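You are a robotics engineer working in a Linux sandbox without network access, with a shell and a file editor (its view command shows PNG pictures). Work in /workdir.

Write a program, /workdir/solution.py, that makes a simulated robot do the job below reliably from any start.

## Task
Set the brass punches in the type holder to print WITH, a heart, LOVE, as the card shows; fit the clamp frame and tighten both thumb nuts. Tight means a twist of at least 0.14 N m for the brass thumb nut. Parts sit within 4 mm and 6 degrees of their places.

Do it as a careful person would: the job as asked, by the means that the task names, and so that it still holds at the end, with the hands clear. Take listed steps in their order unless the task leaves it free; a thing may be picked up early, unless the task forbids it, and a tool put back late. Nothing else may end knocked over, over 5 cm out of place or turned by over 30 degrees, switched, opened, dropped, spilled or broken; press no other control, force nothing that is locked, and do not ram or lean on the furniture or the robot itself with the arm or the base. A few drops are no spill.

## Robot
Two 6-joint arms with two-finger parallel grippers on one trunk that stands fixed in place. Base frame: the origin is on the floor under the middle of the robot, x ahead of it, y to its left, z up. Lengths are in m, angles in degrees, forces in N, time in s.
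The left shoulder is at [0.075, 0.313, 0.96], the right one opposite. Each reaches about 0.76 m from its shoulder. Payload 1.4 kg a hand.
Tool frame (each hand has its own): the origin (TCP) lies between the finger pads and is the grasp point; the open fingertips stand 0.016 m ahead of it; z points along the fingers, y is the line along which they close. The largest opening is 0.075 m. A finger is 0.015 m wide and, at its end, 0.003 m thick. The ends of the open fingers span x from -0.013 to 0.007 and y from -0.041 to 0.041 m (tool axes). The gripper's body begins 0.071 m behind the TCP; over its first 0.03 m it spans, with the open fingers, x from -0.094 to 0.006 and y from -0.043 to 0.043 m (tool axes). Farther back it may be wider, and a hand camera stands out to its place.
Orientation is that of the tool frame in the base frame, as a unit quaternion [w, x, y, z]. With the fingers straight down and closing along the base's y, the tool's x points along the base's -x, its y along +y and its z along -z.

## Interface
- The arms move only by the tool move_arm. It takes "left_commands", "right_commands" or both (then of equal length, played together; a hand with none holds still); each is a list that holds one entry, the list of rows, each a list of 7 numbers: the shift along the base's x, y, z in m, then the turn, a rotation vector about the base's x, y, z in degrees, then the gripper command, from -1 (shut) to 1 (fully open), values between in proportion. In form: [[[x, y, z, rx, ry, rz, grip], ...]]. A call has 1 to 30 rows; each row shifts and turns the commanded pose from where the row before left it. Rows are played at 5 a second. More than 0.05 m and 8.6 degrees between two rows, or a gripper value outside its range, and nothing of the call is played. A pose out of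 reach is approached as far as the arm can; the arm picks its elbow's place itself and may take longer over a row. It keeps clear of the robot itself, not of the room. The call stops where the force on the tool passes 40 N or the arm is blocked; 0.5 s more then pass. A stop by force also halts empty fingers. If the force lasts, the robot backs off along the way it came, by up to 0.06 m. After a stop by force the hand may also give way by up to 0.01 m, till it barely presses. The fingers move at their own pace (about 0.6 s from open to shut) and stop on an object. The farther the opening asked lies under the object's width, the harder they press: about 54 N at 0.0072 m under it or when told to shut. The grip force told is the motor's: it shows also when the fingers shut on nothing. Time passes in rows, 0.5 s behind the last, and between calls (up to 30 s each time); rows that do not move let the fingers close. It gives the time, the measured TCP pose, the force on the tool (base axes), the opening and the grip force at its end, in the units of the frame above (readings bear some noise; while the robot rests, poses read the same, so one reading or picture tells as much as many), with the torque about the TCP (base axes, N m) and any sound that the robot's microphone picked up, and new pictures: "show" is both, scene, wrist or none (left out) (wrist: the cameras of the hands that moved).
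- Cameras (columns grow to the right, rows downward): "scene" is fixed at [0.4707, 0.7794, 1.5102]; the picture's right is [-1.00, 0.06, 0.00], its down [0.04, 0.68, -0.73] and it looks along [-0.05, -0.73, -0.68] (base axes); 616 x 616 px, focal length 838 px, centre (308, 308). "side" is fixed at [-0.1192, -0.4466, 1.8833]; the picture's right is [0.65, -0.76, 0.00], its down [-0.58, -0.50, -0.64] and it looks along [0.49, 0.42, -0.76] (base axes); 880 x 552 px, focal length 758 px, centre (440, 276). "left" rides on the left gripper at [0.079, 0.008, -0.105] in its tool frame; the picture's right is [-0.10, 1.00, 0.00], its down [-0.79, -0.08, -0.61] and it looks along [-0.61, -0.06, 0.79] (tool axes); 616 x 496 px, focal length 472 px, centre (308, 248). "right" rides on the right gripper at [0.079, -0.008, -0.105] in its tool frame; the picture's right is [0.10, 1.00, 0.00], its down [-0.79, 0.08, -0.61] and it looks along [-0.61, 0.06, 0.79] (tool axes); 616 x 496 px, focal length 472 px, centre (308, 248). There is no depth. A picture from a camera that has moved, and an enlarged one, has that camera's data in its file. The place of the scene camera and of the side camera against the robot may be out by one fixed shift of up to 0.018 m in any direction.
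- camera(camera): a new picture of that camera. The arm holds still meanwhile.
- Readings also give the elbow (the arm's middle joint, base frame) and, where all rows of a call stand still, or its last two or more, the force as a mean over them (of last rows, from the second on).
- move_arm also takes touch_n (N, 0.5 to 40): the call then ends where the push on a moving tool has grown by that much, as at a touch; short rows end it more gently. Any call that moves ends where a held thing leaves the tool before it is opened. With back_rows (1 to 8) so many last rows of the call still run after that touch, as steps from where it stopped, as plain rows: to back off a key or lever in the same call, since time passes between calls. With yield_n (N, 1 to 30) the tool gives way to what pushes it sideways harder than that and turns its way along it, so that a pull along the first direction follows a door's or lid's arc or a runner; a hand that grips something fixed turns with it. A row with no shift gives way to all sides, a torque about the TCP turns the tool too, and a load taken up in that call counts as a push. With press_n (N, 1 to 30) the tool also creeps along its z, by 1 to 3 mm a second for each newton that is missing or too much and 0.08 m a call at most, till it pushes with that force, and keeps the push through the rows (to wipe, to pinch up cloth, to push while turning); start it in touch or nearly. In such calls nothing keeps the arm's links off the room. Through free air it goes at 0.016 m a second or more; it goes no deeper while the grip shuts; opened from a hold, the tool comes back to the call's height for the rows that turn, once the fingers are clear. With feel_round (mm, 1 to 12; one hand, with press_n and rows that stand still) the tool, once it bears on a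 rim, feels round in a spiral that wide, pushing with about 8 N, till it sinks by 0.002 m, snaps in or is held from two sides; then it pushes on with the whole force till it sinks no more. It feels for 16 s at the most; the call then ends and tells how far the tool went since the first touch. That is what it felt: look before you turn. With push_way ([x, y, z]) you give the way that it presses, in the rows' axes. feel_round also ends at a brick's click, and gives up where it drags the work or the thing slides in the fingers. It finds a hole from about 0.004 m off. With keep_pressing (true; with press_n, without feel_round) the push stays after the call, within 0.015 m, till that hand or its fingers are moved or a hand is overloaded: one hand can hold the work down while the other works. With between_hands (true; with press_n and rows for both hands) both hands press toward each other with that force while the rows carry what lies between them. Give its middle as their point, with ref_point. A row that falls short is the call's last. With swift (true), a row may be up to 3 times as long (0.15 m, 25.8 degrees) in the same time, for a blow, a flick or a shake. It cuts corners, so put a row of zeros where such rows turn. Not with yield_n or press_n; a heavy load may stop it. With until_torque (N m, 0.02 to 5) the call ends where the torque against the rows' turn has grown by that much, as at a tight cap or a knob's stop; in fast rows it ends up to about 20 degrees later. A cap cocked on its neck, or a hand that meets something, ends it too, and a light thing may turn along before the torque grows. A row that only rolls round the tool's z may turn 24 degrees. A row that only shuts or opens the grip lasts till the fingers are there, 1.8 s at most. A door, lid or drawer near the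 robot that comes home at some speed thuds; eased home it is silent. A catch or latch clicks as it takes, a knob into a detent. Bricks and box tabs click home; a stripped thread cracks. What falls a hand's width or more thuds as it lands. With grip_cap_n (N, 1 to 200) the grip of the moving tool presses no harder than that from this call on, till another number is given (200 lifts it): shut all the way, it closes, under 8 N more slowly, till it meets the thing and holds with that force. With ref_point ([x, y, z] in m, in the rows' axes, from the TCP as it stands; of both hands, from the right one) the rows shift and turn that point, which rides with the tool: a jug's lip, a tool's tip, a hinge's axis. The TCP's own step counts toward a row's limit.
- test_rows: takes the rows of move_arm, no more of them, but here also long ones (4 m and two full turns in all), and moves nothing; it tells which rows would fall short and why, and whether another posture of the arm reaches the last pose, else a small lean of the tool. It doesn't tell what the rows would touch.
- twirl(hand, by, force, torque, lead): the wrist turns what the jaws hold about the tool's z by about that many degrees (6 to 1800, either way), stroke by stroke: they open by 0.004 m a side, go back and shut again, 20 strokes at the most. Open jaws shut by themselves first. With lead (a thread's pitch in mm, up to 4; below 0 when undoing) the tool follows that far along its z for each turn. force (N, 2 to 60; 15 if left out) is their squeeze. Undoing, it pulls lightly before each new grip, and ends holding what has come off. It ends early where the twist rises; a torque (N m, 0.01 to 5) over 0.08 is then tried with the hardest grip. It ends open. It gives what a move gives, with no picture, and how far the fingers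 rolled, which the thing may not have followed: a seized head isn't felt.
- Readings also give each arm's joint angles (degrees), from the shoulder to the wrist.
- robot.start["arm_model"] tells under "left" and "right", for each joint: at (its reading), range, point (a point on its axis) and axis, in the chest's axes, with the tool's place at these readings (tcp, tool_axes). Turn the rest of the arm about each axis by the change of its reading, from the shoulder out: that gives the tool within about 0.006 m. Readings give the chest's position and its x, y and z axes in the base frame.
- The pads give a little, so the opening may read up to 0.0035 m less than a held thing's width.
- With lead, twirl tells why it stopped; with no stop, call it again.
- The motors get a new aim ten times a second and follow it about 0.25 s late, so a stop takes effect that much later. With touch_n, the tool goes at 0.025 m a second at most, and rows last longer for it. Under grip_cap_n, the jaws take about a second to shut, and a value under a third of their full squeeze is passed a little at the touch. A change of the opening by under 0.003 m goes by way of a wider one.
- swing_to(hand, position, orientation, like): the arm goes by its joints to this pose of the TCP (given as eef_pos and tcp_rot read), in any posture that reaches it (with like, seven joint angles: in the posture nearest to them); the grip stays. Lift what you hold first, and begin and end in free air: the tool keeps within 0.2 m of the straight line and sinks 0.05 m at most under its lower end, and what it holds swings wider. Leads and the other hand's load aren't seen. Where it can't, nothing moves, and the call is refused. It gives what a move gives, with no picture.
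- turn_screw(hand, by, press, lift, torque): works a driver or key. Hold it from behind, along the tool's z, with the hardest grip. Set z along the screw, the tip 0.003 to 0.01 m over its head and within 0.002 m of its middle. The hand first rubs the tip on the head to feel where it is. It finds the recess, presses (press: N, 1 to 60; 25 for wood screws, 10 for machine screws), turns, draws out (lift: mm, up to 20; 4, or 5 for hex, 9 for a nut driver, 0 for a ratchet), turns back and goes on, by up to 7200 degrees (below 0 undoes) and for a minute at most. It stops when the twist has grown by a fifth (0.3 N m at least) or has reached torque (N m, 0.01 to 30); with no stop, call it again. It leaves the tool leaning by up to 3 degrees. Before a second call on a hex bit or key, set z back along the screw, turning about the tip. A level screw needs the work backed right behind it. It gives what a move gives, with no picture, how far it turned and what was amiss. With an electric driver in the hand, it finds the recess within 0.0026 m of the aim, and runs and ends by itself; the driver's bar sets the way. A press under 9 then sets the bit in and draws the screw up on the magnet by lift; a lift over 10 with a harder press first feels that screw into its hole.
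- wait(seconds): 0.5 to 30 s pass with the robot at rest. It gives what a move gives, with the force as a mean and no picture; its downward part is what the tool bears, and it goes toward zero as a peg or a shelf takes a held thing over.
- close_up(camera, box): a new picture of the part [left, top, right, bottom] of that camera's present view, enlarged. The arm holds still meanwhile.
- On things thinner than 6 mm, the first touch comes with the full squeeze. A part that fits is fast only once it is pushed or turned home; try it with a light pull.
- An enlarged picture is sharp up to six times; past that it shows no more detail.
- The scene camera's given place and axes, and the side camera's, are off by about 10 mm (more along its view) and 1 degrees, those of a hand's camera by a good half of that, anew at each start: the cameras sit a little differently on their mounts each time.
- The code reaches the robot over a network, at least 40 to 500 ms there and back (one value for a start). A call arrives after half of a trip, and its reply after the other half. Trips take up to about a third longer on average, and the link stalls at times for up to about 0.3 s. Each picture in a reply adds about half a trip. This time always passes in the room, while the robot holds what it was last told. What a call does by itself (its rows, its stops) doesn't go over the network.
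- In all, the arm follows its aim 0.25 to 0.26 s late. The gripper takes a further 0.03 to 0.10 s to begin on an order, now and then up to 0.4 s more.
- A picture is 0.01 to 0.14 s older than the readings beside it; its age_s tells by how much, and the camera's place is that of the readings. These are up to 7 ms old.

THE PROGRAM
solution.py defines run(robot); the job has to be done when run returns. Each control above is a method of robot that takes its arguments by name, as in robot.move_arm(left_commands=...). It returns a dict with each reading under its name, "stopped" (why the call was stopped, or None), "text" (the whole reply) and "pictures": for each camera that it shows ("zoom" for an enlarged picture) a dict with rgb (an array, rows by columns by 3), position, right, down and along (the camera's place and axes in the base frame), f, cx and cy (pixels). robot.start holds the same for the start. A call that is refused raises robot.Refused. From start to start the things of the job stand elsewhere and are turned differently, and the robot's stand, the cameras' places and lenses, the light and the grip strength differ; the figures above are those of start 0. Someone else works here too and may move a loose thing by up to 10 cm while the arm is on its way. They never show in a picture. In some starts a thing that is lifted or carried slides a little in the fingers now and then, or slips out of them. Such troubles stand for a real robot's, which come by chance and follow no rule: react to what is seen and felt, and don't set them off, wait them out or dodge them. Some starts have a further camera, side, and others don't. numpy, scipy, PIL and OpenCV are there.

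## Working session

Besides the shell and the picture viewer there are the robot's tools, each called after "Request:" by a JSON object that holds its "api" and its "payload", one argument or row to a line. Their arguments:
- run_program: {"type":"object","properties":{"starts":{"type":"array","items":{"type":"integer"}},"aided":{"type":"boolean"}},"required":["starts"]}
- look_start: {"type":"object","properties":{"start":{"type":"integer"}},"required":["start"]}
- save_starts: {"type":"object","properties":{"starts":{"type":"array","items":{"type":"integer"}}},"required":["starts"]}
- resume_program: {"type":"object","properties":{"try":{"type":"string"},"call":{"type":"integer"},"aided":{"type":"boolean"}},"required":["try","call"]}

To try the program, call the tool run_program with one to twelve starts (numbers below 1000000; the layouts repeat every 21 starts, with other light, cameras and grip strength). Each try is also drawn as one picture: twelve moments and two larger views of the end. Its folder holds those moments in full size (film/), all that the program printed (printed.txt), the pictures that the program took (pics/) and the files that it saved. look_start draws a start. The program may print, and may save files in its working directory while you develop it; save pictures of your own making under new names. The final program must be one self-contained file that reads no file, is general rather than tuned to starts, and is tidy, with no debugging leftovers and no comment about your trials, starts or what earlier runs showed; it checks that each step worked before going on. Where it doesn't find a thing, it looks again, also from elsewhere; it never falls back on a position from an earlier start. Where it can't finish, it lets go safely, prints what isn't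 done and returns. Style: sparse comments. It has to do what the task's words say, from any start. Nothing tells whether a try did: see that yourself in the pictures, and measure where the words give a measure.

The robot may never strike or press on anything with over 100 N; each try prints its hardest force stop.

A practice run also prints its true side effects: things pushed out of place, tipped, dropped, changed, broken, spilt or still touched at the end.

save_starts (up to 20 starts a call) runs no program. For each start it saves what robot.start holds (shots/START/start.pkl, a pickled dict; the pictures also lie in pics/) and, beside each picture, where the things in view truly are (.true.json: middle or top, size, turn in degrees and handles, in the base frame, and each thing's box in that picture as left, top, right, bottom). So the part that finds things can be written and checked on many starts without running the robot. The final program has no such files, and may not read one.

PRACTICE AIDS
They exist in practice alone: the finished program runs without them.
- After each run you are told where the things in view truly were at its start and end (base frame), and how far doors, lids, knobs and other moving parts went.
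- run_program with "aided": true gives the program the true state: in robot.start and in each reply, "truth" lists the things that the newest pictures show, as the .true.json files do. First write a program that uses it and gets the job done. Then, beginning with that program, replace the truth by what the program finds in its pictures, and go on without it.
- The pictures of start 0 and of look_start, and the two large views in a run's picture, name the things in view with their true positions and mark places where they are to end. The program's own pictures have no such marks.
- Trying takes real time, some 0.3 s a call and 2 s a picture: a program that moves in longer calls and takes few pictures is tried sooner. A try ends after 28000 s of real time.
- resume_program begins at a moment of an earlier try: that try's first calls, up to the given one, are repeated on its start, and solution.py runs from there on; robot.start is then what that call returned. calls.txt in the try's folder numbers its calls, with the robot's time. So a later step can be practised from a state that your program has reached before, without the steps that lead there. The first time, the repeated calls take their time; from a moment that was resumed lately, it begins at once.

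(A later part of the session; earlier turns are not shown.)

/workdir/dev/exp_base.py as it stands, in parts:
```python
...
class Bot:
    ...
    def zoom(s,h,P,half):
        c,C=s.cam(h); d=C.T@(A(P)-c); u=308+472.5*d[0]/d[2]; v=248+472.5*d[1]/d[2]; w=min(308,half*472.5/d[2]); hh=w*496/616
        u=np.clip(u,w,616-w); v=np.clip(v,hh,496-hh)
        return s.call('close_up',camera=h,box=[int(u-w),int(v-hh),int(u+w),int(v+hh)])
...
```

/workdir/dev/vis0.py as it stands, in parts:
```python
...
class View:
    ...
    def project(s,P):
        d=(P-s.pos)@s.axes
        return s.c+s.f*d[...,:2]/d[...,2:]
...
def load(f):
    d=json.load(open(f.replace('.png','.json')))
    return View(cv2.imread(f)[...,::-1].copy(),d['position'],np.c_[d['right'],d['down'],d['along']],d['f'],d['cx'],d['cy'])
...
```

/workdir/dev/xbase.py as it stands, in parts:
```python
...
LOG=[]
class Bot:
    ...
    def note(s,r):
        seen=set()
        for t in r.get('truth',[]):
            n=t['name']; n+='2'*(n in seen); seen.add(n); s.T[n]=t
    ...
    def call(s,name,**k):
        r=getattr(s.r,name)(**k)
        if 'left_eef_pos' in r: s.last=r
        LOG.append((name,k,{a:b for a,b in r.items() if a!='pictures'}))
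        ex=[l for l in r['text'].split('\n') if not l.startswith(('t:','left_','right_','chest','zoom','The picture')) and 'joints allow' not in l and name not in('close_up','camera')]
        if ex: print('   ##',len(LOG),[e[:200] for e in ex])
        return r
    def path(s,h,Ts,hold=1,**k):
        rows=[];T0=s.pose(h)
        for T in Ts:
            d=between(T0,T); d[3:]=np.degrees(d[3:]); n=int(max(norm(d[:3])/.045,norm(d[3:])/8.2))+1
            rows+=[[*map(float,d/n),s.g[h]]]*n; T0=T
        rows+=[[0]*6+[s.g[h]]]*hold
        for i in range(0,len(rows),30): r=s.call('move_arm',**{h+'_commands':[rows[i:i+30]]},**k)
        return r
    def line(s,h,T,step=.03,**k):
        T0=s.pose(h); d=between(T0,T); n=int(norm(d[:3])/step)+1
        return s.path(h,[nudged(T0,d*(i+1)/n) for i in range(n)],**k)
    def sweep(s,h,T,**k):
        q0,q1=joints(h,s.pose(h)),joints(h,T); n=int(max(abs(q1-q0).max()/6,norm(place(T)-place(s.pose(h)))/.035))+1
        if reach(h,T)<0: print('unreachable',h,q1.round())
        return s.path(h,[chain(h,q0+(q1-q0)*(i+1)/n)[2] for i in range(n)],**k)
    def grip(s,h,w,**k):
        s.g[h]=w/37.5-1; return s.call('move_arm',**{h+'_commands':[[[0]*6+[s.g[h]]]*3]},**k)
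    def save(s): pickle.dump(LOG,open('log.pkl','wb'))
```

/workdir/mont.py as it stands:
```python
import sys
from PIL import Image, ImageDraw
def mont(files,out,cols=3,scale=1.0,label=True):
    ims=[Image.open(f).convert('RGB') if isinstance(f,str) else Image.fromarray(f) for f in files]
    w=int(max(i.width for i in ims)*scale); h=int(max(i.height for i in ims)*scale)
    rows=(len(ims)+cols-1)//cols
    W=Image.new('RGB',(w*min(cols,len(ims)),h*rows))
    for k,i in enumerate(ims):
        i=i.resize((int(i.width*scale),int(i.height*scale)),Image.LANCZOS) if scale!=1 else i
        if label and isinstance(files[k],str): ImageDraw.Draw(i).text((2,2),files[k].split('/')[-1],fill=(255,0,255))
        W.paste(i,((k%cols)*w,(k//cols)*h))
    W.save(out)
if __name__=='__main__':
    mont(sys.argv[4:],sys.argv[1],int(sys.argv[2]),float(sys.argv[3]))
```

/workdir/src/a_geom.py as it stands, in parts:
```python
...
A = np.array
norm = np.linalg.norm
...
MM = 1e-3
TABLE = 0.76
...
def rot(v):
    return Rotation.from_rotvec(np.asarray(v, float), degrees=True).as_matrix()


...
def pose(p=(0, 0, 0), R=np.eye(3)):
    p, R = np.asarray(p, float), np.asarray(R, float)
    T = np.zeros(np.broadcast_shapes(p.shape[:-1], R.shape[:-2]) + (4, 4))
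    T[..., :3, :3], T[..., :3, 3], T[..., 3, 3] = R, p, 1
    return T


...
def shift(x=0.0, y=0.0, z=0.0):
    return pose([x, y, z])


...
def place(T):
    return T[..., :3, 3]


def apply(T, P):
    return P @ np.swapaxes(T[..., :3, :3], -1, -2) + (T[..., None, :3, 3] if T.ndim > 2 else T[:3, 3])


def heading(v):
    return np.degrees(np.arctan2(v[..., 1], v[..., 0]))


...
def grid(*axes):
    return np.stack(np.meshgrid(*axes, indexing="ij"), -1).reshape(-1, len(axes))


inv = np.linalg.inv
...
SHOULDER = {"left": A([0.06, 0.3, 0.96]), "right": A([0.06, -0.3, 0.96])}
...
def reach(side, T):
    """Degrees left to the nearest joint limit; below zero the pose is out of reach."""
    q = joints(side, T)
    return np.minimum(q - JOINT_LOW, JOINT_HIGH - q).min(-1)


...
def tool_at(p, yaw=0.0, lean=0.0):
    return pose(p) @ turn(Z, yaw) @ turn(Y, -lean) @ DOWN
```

```bash
cd /workdir/runs/008_start14/pics && ls | grep png | tr '\n' ' '; cd /workdir; P=runs/008_start14/pics; python mont.py v/a.png 4 0.8 $P/005_zoom.png $P/008_zoom.png $P/011_zoom.png $P/014_zoom.png $P/022_zoom.png $P/027_zoom.png $P/035_zoom.png $P/040_zoom.png $P/021_left.png $P/034_left.png $P/023_scene.png $P/036_scene.png
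```

```text
000_left.png 000_right.png 000_scene.png 000_side.png 005_left.png 006_zoom.png 008_left.png 009_zoom.png 012_left.png 013_zoom.png 015_left.png 016_zoom.png 027_left.png 028_zoom.png 029_scene.png 032_left.png 033_zoom.png 035_scene.png 043_left.png 044_zoom.png 045_scene.png 048_left.png 049_zoom.png 051_scene.png Traceback (most recent call last):
  File "/workdir/mont.py", line 14, in <module>
    mont(sys.argv[4:],sys.argv[1],int(sys.argv[2]),float(sys.argv[3]))
    ~~~~^^^^^^^^^^^^^^^^^^^^^^^^^^^^^^^^^^^^^^^^^^^^^^^^^^^^^^^^^^^^^^
  File "/workdir/mont.py", line 4, in mont
    ims=[Image.open(f).convert('RGB') if isinstance(f,str) else Image.fromarray(f) for f in files]
         ~~~~~~~~~~^^^
    fp = builtins.open(filename, "rb")
FileNotFoundError: [Errno 2] No such file or directory: 'runs/008_start14/pics/005_zoom.png'
```

View /workdir/v/a.png

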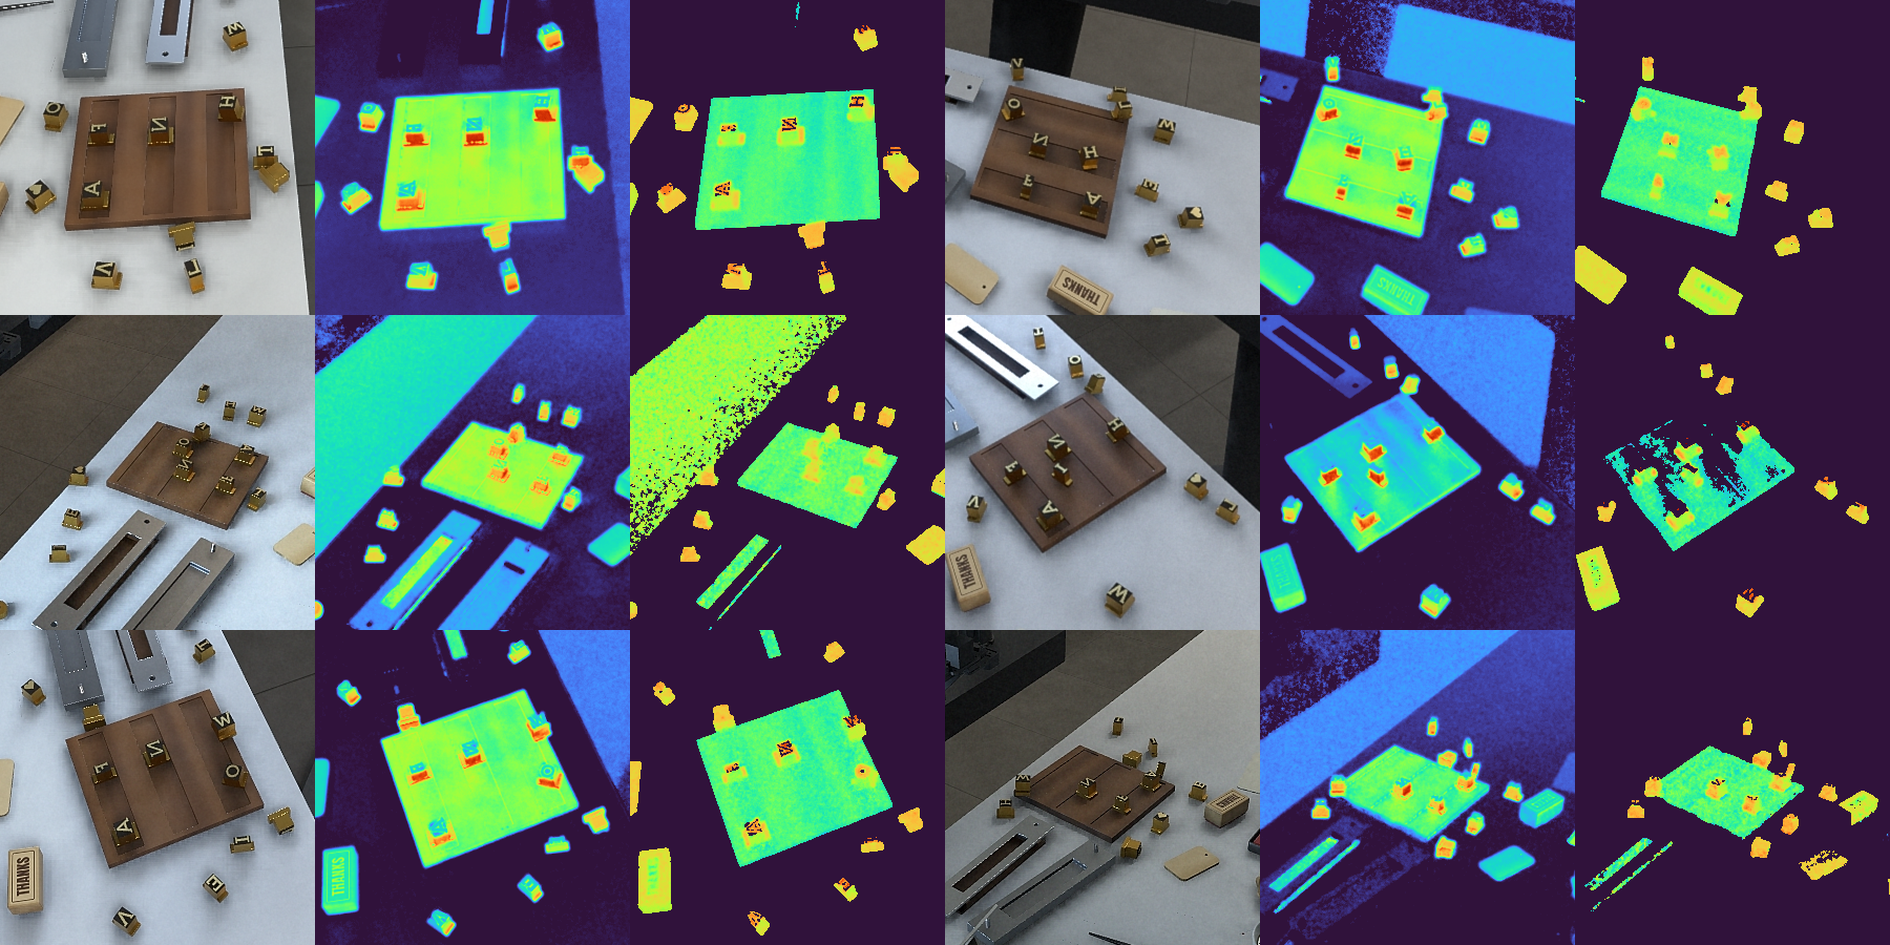

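```bash
cd /workdir; P=runs/008_start14/pics; python mont.py v/a.png 4 0.78 $P/*zoom.png $P/027_left.png $P/043_left.png $P/029_scene.png $P/045_scene.png
```

```text
(no output)
```

View /workdir/v/a.png

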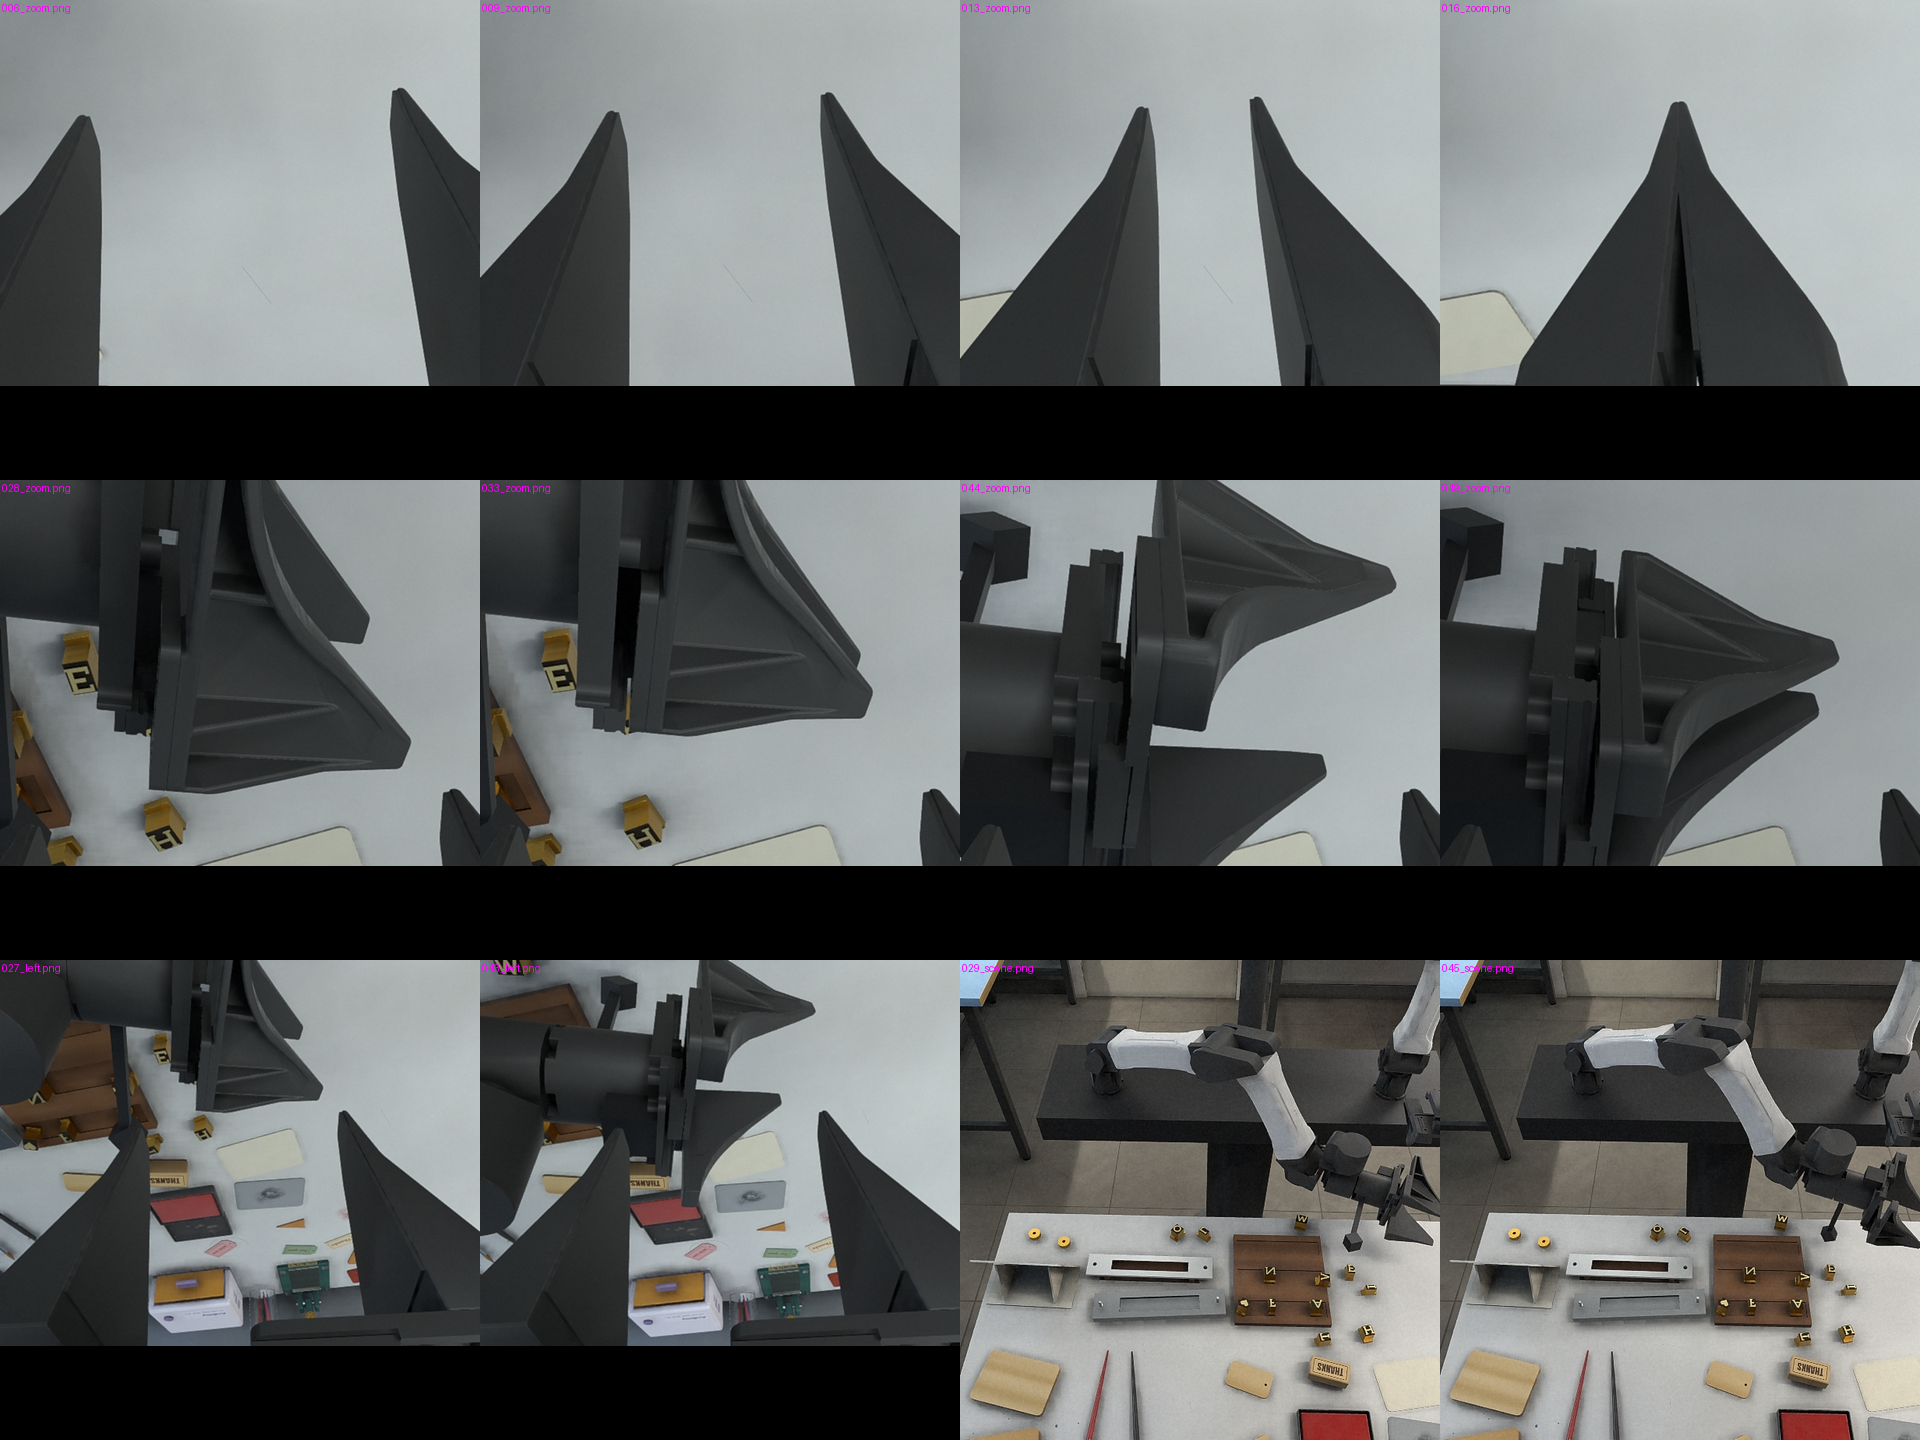

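```bash
cd /workdir && cat > dev/fing.py <<'E'
import sys; sys.path[:0]=['.','src','dev']
from a_geom import *
import vis0,pickle,glob
from mont import mont
run='runs/008_start14'; log=pickle.load(open(run+'/log.pkl','rb')); fs=sorted(glob.glob(run+'/pics/*zoom.png')); L=[]
for c in log:
    if 'left_eef_pos' in c[2]: last=c[2]
    if c[0]=='close_up': L.append(last)
ims=[]
for k,ys in ((4,1),(4,-1),(6,1),(6,-1)):
    v=vis0.load(fs[k]); r=L[k]; w,x,y,z=r['right_tcp_rot']; T=pose(r['right_eef_pos'],Rotation.from_quat([x,y,z,w]).as_matrix())
    S=5; G=grid(np.arange(-100,30,1/S),np.arange(-110,30,1/S))*MM
    P=np.c_[G[:,0],0*G[:,0]+ys*.0375,G[:,1]]
    uv=v.project(apply(T,P)).reshape(130*S,140*S,2).astype(np.float32)
    im=cv2.remap(v.rgb,uv[...,0],uv[...,1],cv2.INTER_LINEAR); im=(255*(im/255)**.55).astype(np.uint8)
    for a in range(0,140,10):
        im[:,a*S]=(255,0,0) if a==110 else (0,160,255)
        if a<130: im[a*S]=(255,0,0) if a==100 else (0,160,255)
    ims.append(im); print(T[:3,1],apply(inv(T),v.pos))
mont(ims[:2],'v/a.png',2,1.3)
E
python dev/fing.py
```

```text
[ 1.39507281e-03 -2.35180854e-04 -9.99998999e-01] [-0.14368378 -0.22631563 -0.0635723 ]
[ 1.39507281e-03 -2.35180854e-04 -9.99998999e-01] [-0.14368378 -0.22631563 -0.0635723 ]
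[-0.94486677  0.32743859  0.00328079] [-0.22214552  0.13946846 -0.06519032]
[-0.94486677  0.32743859  0.00328079] [-0.22214552  0.13946846 -0.06519032]
```

View /workdir/v/a.png

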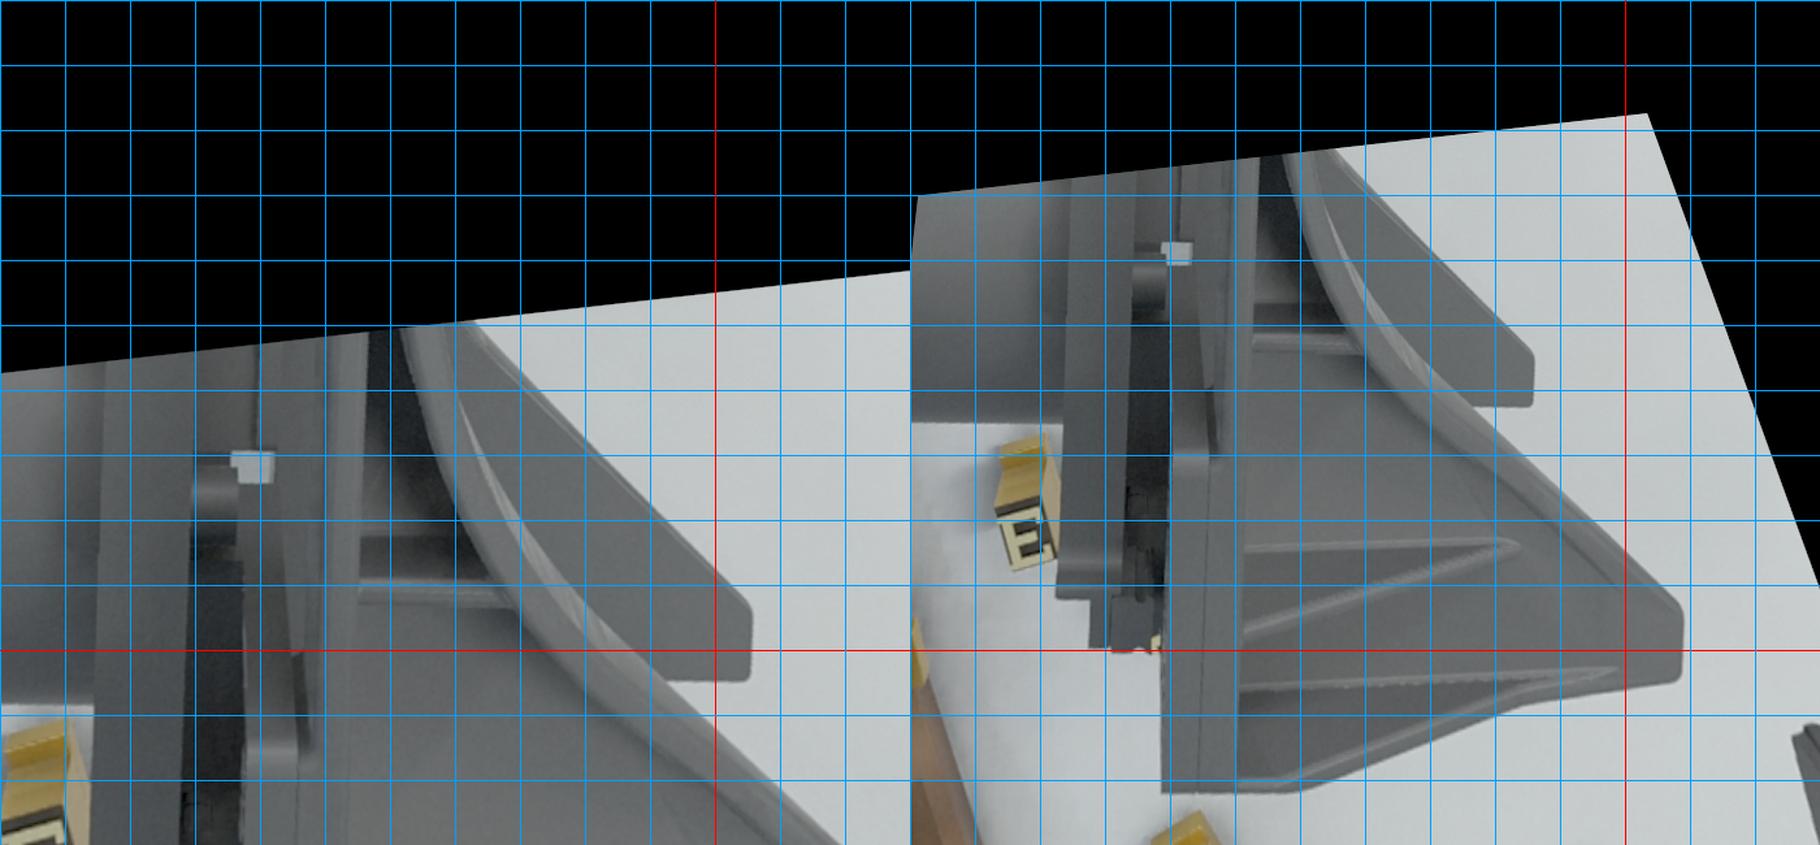

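```bash
cd /workdir
cat > src/b_view.py <<'E'
# ---------------------------------------------------------------- pictures

def sample(image, uv, border=cv2.BORDER_REPLICATE):
    uv = uv.astype(np.float32)
    return cv2.remap(image, uv[..., 0], uv[..., 1], cv2.INTER_LINEAR, borderMode=border)


def blur(image, sigma):
    return cv2.GaussianBlur(image, (0, 0), sigma)


def ramp(value, low, high):
    return np.clip((value - low) / (high - low), 0, 1)


def table_white(rgb):
    pixels = rgb[::3, ::3].reshape(-1, 3).astype(np.float32)
    pale = pixels[(np.ptp(pixels, axis=1) < 0.35 * pixels.max(1))]
    return np.median(pale[pale.sum(1) >= np.percentile(pale.sum(1), 75)], 0)


class View:
    """A picture, the pose of its camera, and which of its pixels may be used."""

    def __init__(self, picture, white=None):
        u, _, vt = np.linalg.svd(np.c_[picture["right"], picture["down"], picture["along"]])
        self.camera = pose(picture["position"], u @ vt)
        self.f, self.centre = picture["f"], A([picture["cx"], picture["cy"]]) - 0.5
        self.rgb = np.asarray(picture["rgb"], np.uint8)
        self.white = table_white(self.rgb) if white is None else white
        self.mask = np.ones(self.rgb.shape[:2], np.float32)
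        smooth = blur(self.rgb.astype(np.float32), 0.7)
        self.lab = cv2.cvtColor(smooth / 255, cv2.COLOR_RGB2Lab)
        r, g, b = np.moveaxis(smooth / self.white + 0.02, 2, 0)
        self.light = (r + g) / 2
        self.brass = ramp((1.5 * g - b - 0.5 * r) / r, 0.15, 0.3)
        self.wood = ramp((1.8 * r - 3 * g + 1.2 * b) / r, 0.1, 0.2) * ramp(1 - b / r, 0.12, 0.2)
        self.plain = ramp(abs(r - b) / r, 0.22, 0.14) * ramp(self.light, 0.42, 0.55)

    def project(self, P):
        d = (P - place(self.camera)) @ self.camera[:3, :3]
        return self.centre + self.f * d[..., :2] / np.maximum(d[..., 2:], 1e-3)

    def on_plane(self, uv, z):
        ray = np.concatenate([(uv - self.centre) / self.f, np.ones(uv.shape[:-1] + (1,))], -1) @ self.camera[:3, :3].T
        return place(self.camera) + ray * (z - self.camera[2, 3]) / np.minimum(ray[..., 2:], -1e-3)

    def scale(self, p):
        return self.f / norm(p - place(self.camera))

    def shows(self, P):
        return sample(self.mask, self.project(P)[None], cv2.BORDER_CONSTANT)[0] > 0.99

    def outline(self, solids, margin=0.0):
        image = np.zeros(self.mask.shape, np.uint8)
        for corners in solids:
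            hull = cv2.convexHull(np.clip(self.project(corners), -3e4, 3e4).round().astype(np.int32))
            cv2.fillConvexPoly(image, hull, 1)
            if margin:
                cv2.polylines(image, [hull], True, 1, max(1, int(2 * margin * self.scale(corners[0]))))
        return image > 0

    def brass_spots(self):
        """Places on the table where something brass shows, with the area seen of it."""
        found = cv2.morphologyEx((self.brass * self.mask > 0.6).astype(np.uint8), cv2.MORPH_OPEN, np.ones((2, 2)))
        _, _, stats, middles = cv2.connectedComponentsWithStats(found)
        spots = self.on_plane(middles[1:], TABLE + 0.01)
        areas = stats[1:, 4] / A([self.scale(p) for p in spots]) ** 2
        return [(p, a) for p, a in zip(spots, areas) if 40e-6 < a < 3000e-6 and 0.2 < p[0] < 0.78 and abs(p[1]) < 0.6]


E
cat > dev/dv.py <<'E'
import sys,json,glob,pickle,time,os
sys.path[:0]=['/workdir']
from mont import mont
def build(*extra):
    return ''.join(open(f).read() for f in sorted(glob.glob('/workdir/src/*.py'))+list(extra))
exec(compile(build(),'sol','exec'))
np.set_printoptions(linewidth=200,suppress=True,precision=4)
def picture(f):
    d=json.load(open(f.replace('.png','.json'))); d['rgb']=cv2.imread(f)[...,::-1].copy(); return d
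E
cat > dev/t1.py <<'E'
from dv import *
ims=[]
for s in range(21):
    v=View(picture(f'shots/{s}/pics/000_scene.png')); sp=v.brass_spots()
    T=[t for t in json.load(open(f'shots/{s}/pics/000_scene.true.json'))['things'] if 'punch' in t['name'] or 'nut' in t['name']]
    uv=v.project(A([p for p,a in sp])); miss=[t['name'] for t in T if not any((u>A(t['box'][:2])-6).all() and (u<A(t['box'][2:])+6).all() for u in uv)]
    print(s,len(sp),miss,sorted(int(a*1e6) for p,a in sp))
    if s in (3,4,9,13,16,17):
        im=(v.rgb*.6).astype(np.uint8); im[v.brass>.6]=(255,255,0); im[v.wood>.6]=(200,0,0); im[v.plain>.6]=(200,255,200)
        for u in uv: cv2.circle(im,tuple(u.astype(int)),12,(255,0,255))
        ims.append(im)
mont(ims,'v/a.png',3,.9)
E
python dev/t1.py
```

```text
0 13 [] [41, 64, 79, 152, 177, 272, 286, 289, 319, 323, 338, 438, 738]
1 14 [] [49, 68, 81, 103, 111, 121, 153, 177, 254, 275, 289, 292, 292, 301]
2 14 [] [86, 102, 149, 167, 185, 196, 204, 206, 210, 294, 300, 344, 358, 513]
3 15 [] [50, 74, 172, 215, 216, 230, 241, 250, 250, 258, 268, 273, 294, 319, 398]
4 13 ['brass thumb nut'] [44, 55, 59, 65, 70, 94, 98, 139, 166, 167, 196, 198, 303]
5 12 ['letter l punch'] [57, 86, 87, 173, 186, 210, 231, 281, 292, 293, 329, 348]
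6 14 [] [58, 76, 120, 133, 192, 207, 211, 235, 296, 307, 318, 330, 346, 384]
7 10 ['letter i punch', 'letter v punch', 'letter e punch'] [43, 63, 88, 111, 159, 188, 268, 318, 391, 479]
8 11 ['letter i punch', 'letter l punch', 'letter v punch'] [41, 74, 79, 105, 195, 201, 218, 241, 298, 310, 345]
9 15 ['letter e punch'] [73, 75, 84, 99, 108, 111, 115, 184, 291, 291, 303, 326, 328, 333, 355]
10 11 ['letter t punch', 'letter e punch'] [46, 71, 83, 88, 138, 144, 182, 187, 273, 309, 388]
11 13 ['letter i punch'] [46, 58, 65, 116, 192, 253, 256, 296, 300, 334, 362, 368, 514]
12 13 [] [47, 85, 98, 130, 165, 193, 208, 256, 257, 292, 293, 311, 324]
13 14 [] [110, 125, 189, 277, 283, 284, 301, 305, 314, 321, 322, 361, 430, 461]
14 16 [] [46, 48, 54, 59, 63, 86, 117, 124, 131, 136, 144, 164, 172, 289, 347, 367]
15 12 ['letter n punch'] [122, 178, 212, 224, 238, 247, 268, 293, 303, 340, 465, 596]
16 11 ['letter i punch', 'letter l punch', 'letter o punch'] [44, 57, 59, 65, 92, 107, 109, 142, 194, 297, 302]
17 13 ['letter i punch'] [40, 45, 48, 49, 81, 84, 92, 122, 211, 260, 273, 275, 298]
18 13 ['letter l punch', 'letter v punch'] [42, 43, 44, 45, 65, 65, 76, 122, 122, 156, 165, 257, 320]
19 14 ['letter i punch'] [51, 61, 61, 86, 93, 95, 134, 198, 205, 239, 240, 278, 352, 500]
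20 11 ['heart punch', 'letter o punch', 'letter v punch'] [54, 92, 106, 109, 117, 152, 196, 281, 303, 411, 454]
```

View /workdir/v/a.png

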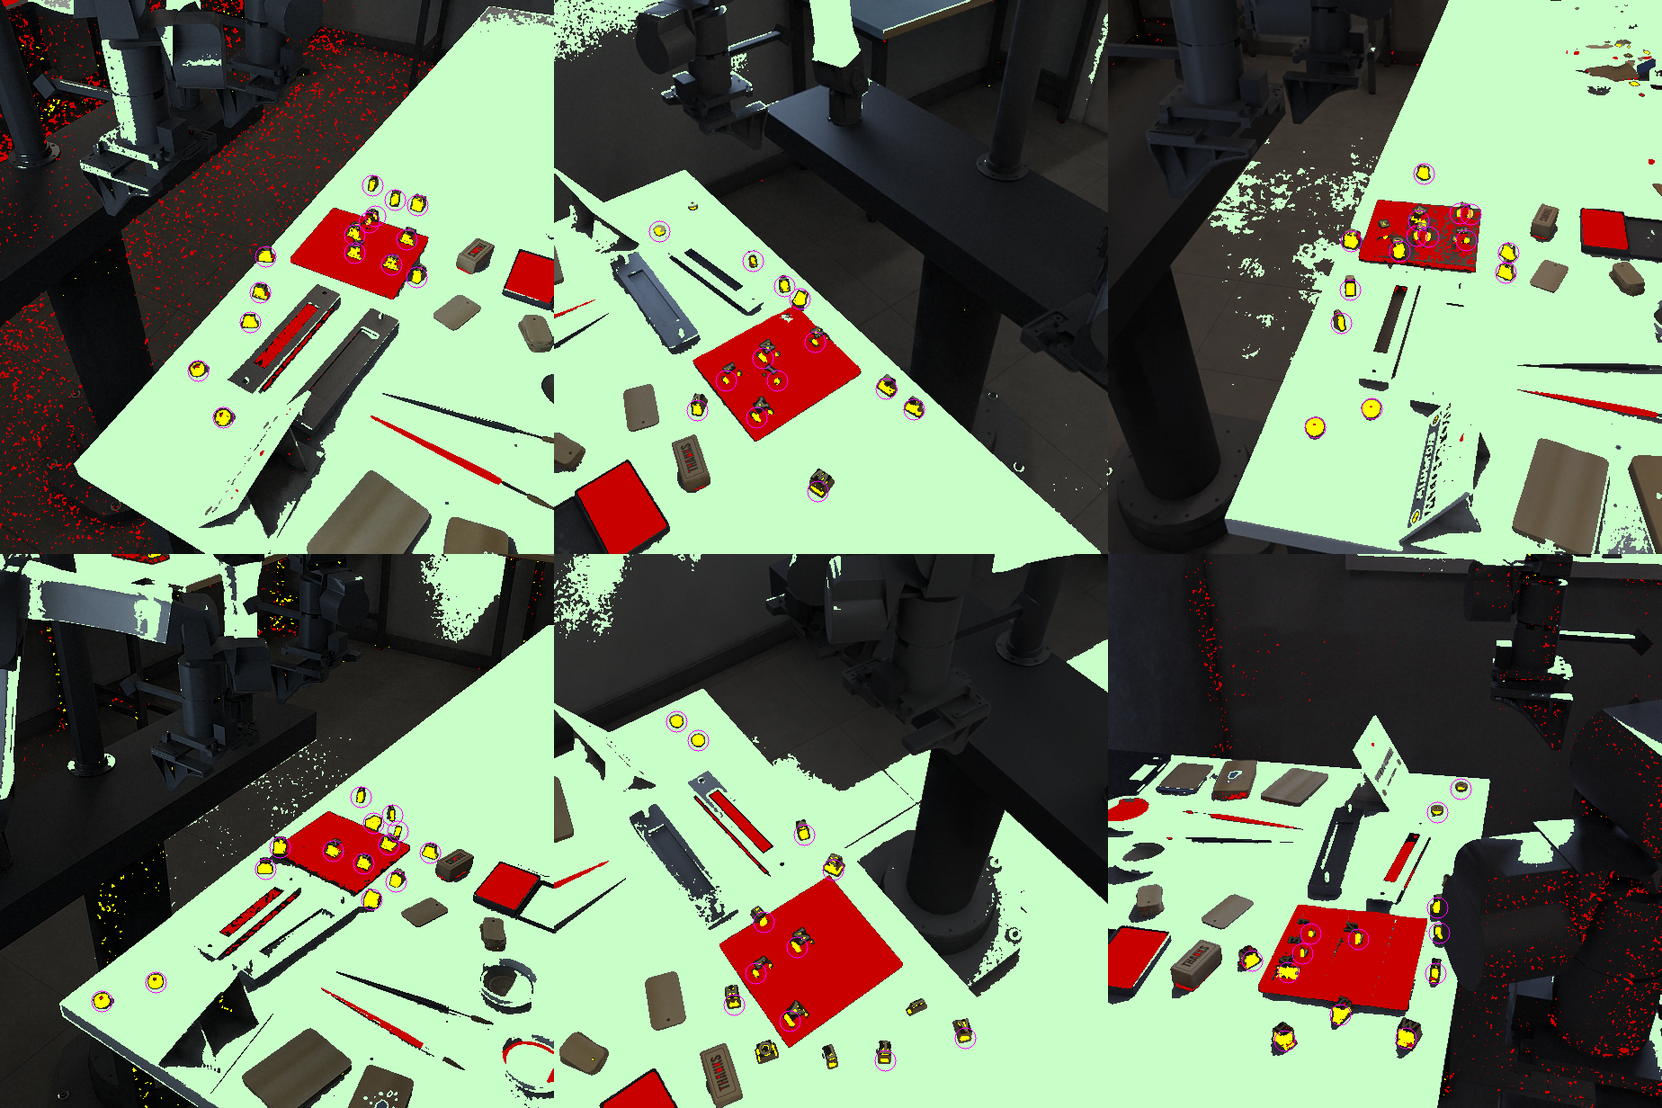

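```bash
cd /workdir && cat > dev/x5.py <<'E'
def viewpose(h,P,dist,off=22,yaw0=0,lean0=0):
    G=grid(np.arange(-110,111,10.),np.arange(-20,41,5.)); az=heading(A(P)-SHOULDER[h])
    T=tool_at([0,0,0],az+G[:,0],G[:,1]); d=A([-np.sin(np.radians(off)),0,np.cos(np.radians(off))])*dist+[.079,0,-.105]
    T[:,:3,3]=P-T[:,:3,:3]@d
    c=abs(G[:,1]-lean0)+.3*abs(G[:,0]-yaw0)+1e3*((reach(h,T)<3)|(T[:,2,3]<.815))
    return T[c.argmin()] if c.min()<1e3 else None
def run(robot):
    b=Bot(robot); rng=np.random.default_rng(1); S=[]
    def zoom(cam,v,P,half,tag):
        u=v.project(A(P)); w=max(52,half*v.scale(A(P))); H,W=v.mask.shape; hh=w*H/W
        u=np.clip(u,[w,hh],[W-w,H-hh]); b.call('close_up',camera=cam,box=[int(u[0]-w),int(u[1]-hh),int(u[0]+w),int(u[1]+hh)]); S.append((len(LOG)-1,cam,tag))
    def look(cam,tag):
        r=b.call('camera',camera=cam); b.note(r); S.append((len(LOG)-1,cam,tag)); return View(r['pictures'][cam]),r
    park={h:tool_at(SHOULDER[h]+[.2,s*.12,.02],s*30) for h,s in(('left',1),('right',-1))}
    for h in park: b.sweep(h,park[h])
    v,r=look('scene','scene')
    for t in r['truth']:
        if ('punch' in t['name'] and (t['tilt']>3 or rng.random()<.25)):
            c=A(t['box']).reshape(2,2).mean(0); zoom('scene',v,v.on_plane(c,.77),.06,t['name'])
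    done=set()
    for h,s in(('right',-1),('left',1)):
        for az,lean in((5*s,0),(-35*s,0),(-35*s,25),(5*s,25)):
            b.sweep(h,tool_at(SHOULDER[h]+rot([0,0,az])@[.3+lean*.002,0,.02],az,lean)); v,r=look(h,'sweep')
            if (az,lean)==(5*s,25):
                b.grip(h,30); look(h,'finger'); b.grip(h,75)
            for t in r['truth']:
                c=A(t['box']).reshape(2,2).mean(0); key=(t['name'],round(t['centre'][1],2))
                if ('punch' in t['name'] or 'nut' in t['name']) and key not in done and 30<c[0]<586 and 15<c[1]<380 and (c[1]<185 or 215<c[0]<400):
                    done.add(key); zoom(h,v,v.on_plane(c,.77),.05,t['name'])
        for n,t in list(b.T.items()):
            P=A(t['centre']); mine=(norm(P-SHOULDER[h])<norm(P-SHOULDER[h]*[1,-1,1]))
            if mine and (('punch' in n and t['tilt']>15) or n=='brass thumb nut'):
                V=viewpose(h,P,.19,24,rng.choice([-70,0,70]),10)
                if V is not None and not('nut' in n and P[0]>.48):
                    b.sweep(h,shift(0,0,.04)@V); b.line(h,V); v,r=look(h,'near'); zoom(h,v,P,.045,n); b.line(h,shift(0,0,.04)@V)
        if h=='right':
            P=(A(b.T['clamp frame']['centre'])+b.T['type holder']['centre'])/2
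            V=viewpose(h,P,.3,22,0,5)
            if V is not None: b.sweep(h,V); v,r=look(h,'bars'); zoom(h,v,P,.14,'bars')
        b.sweep(h,park[h])
    LOG.append(('shots',S,{})); b.save()
E
cat src/a_geom.py src/b_view.py dev/xbase.py dev/x5.py > solution.py
```

```text
(no output)
```

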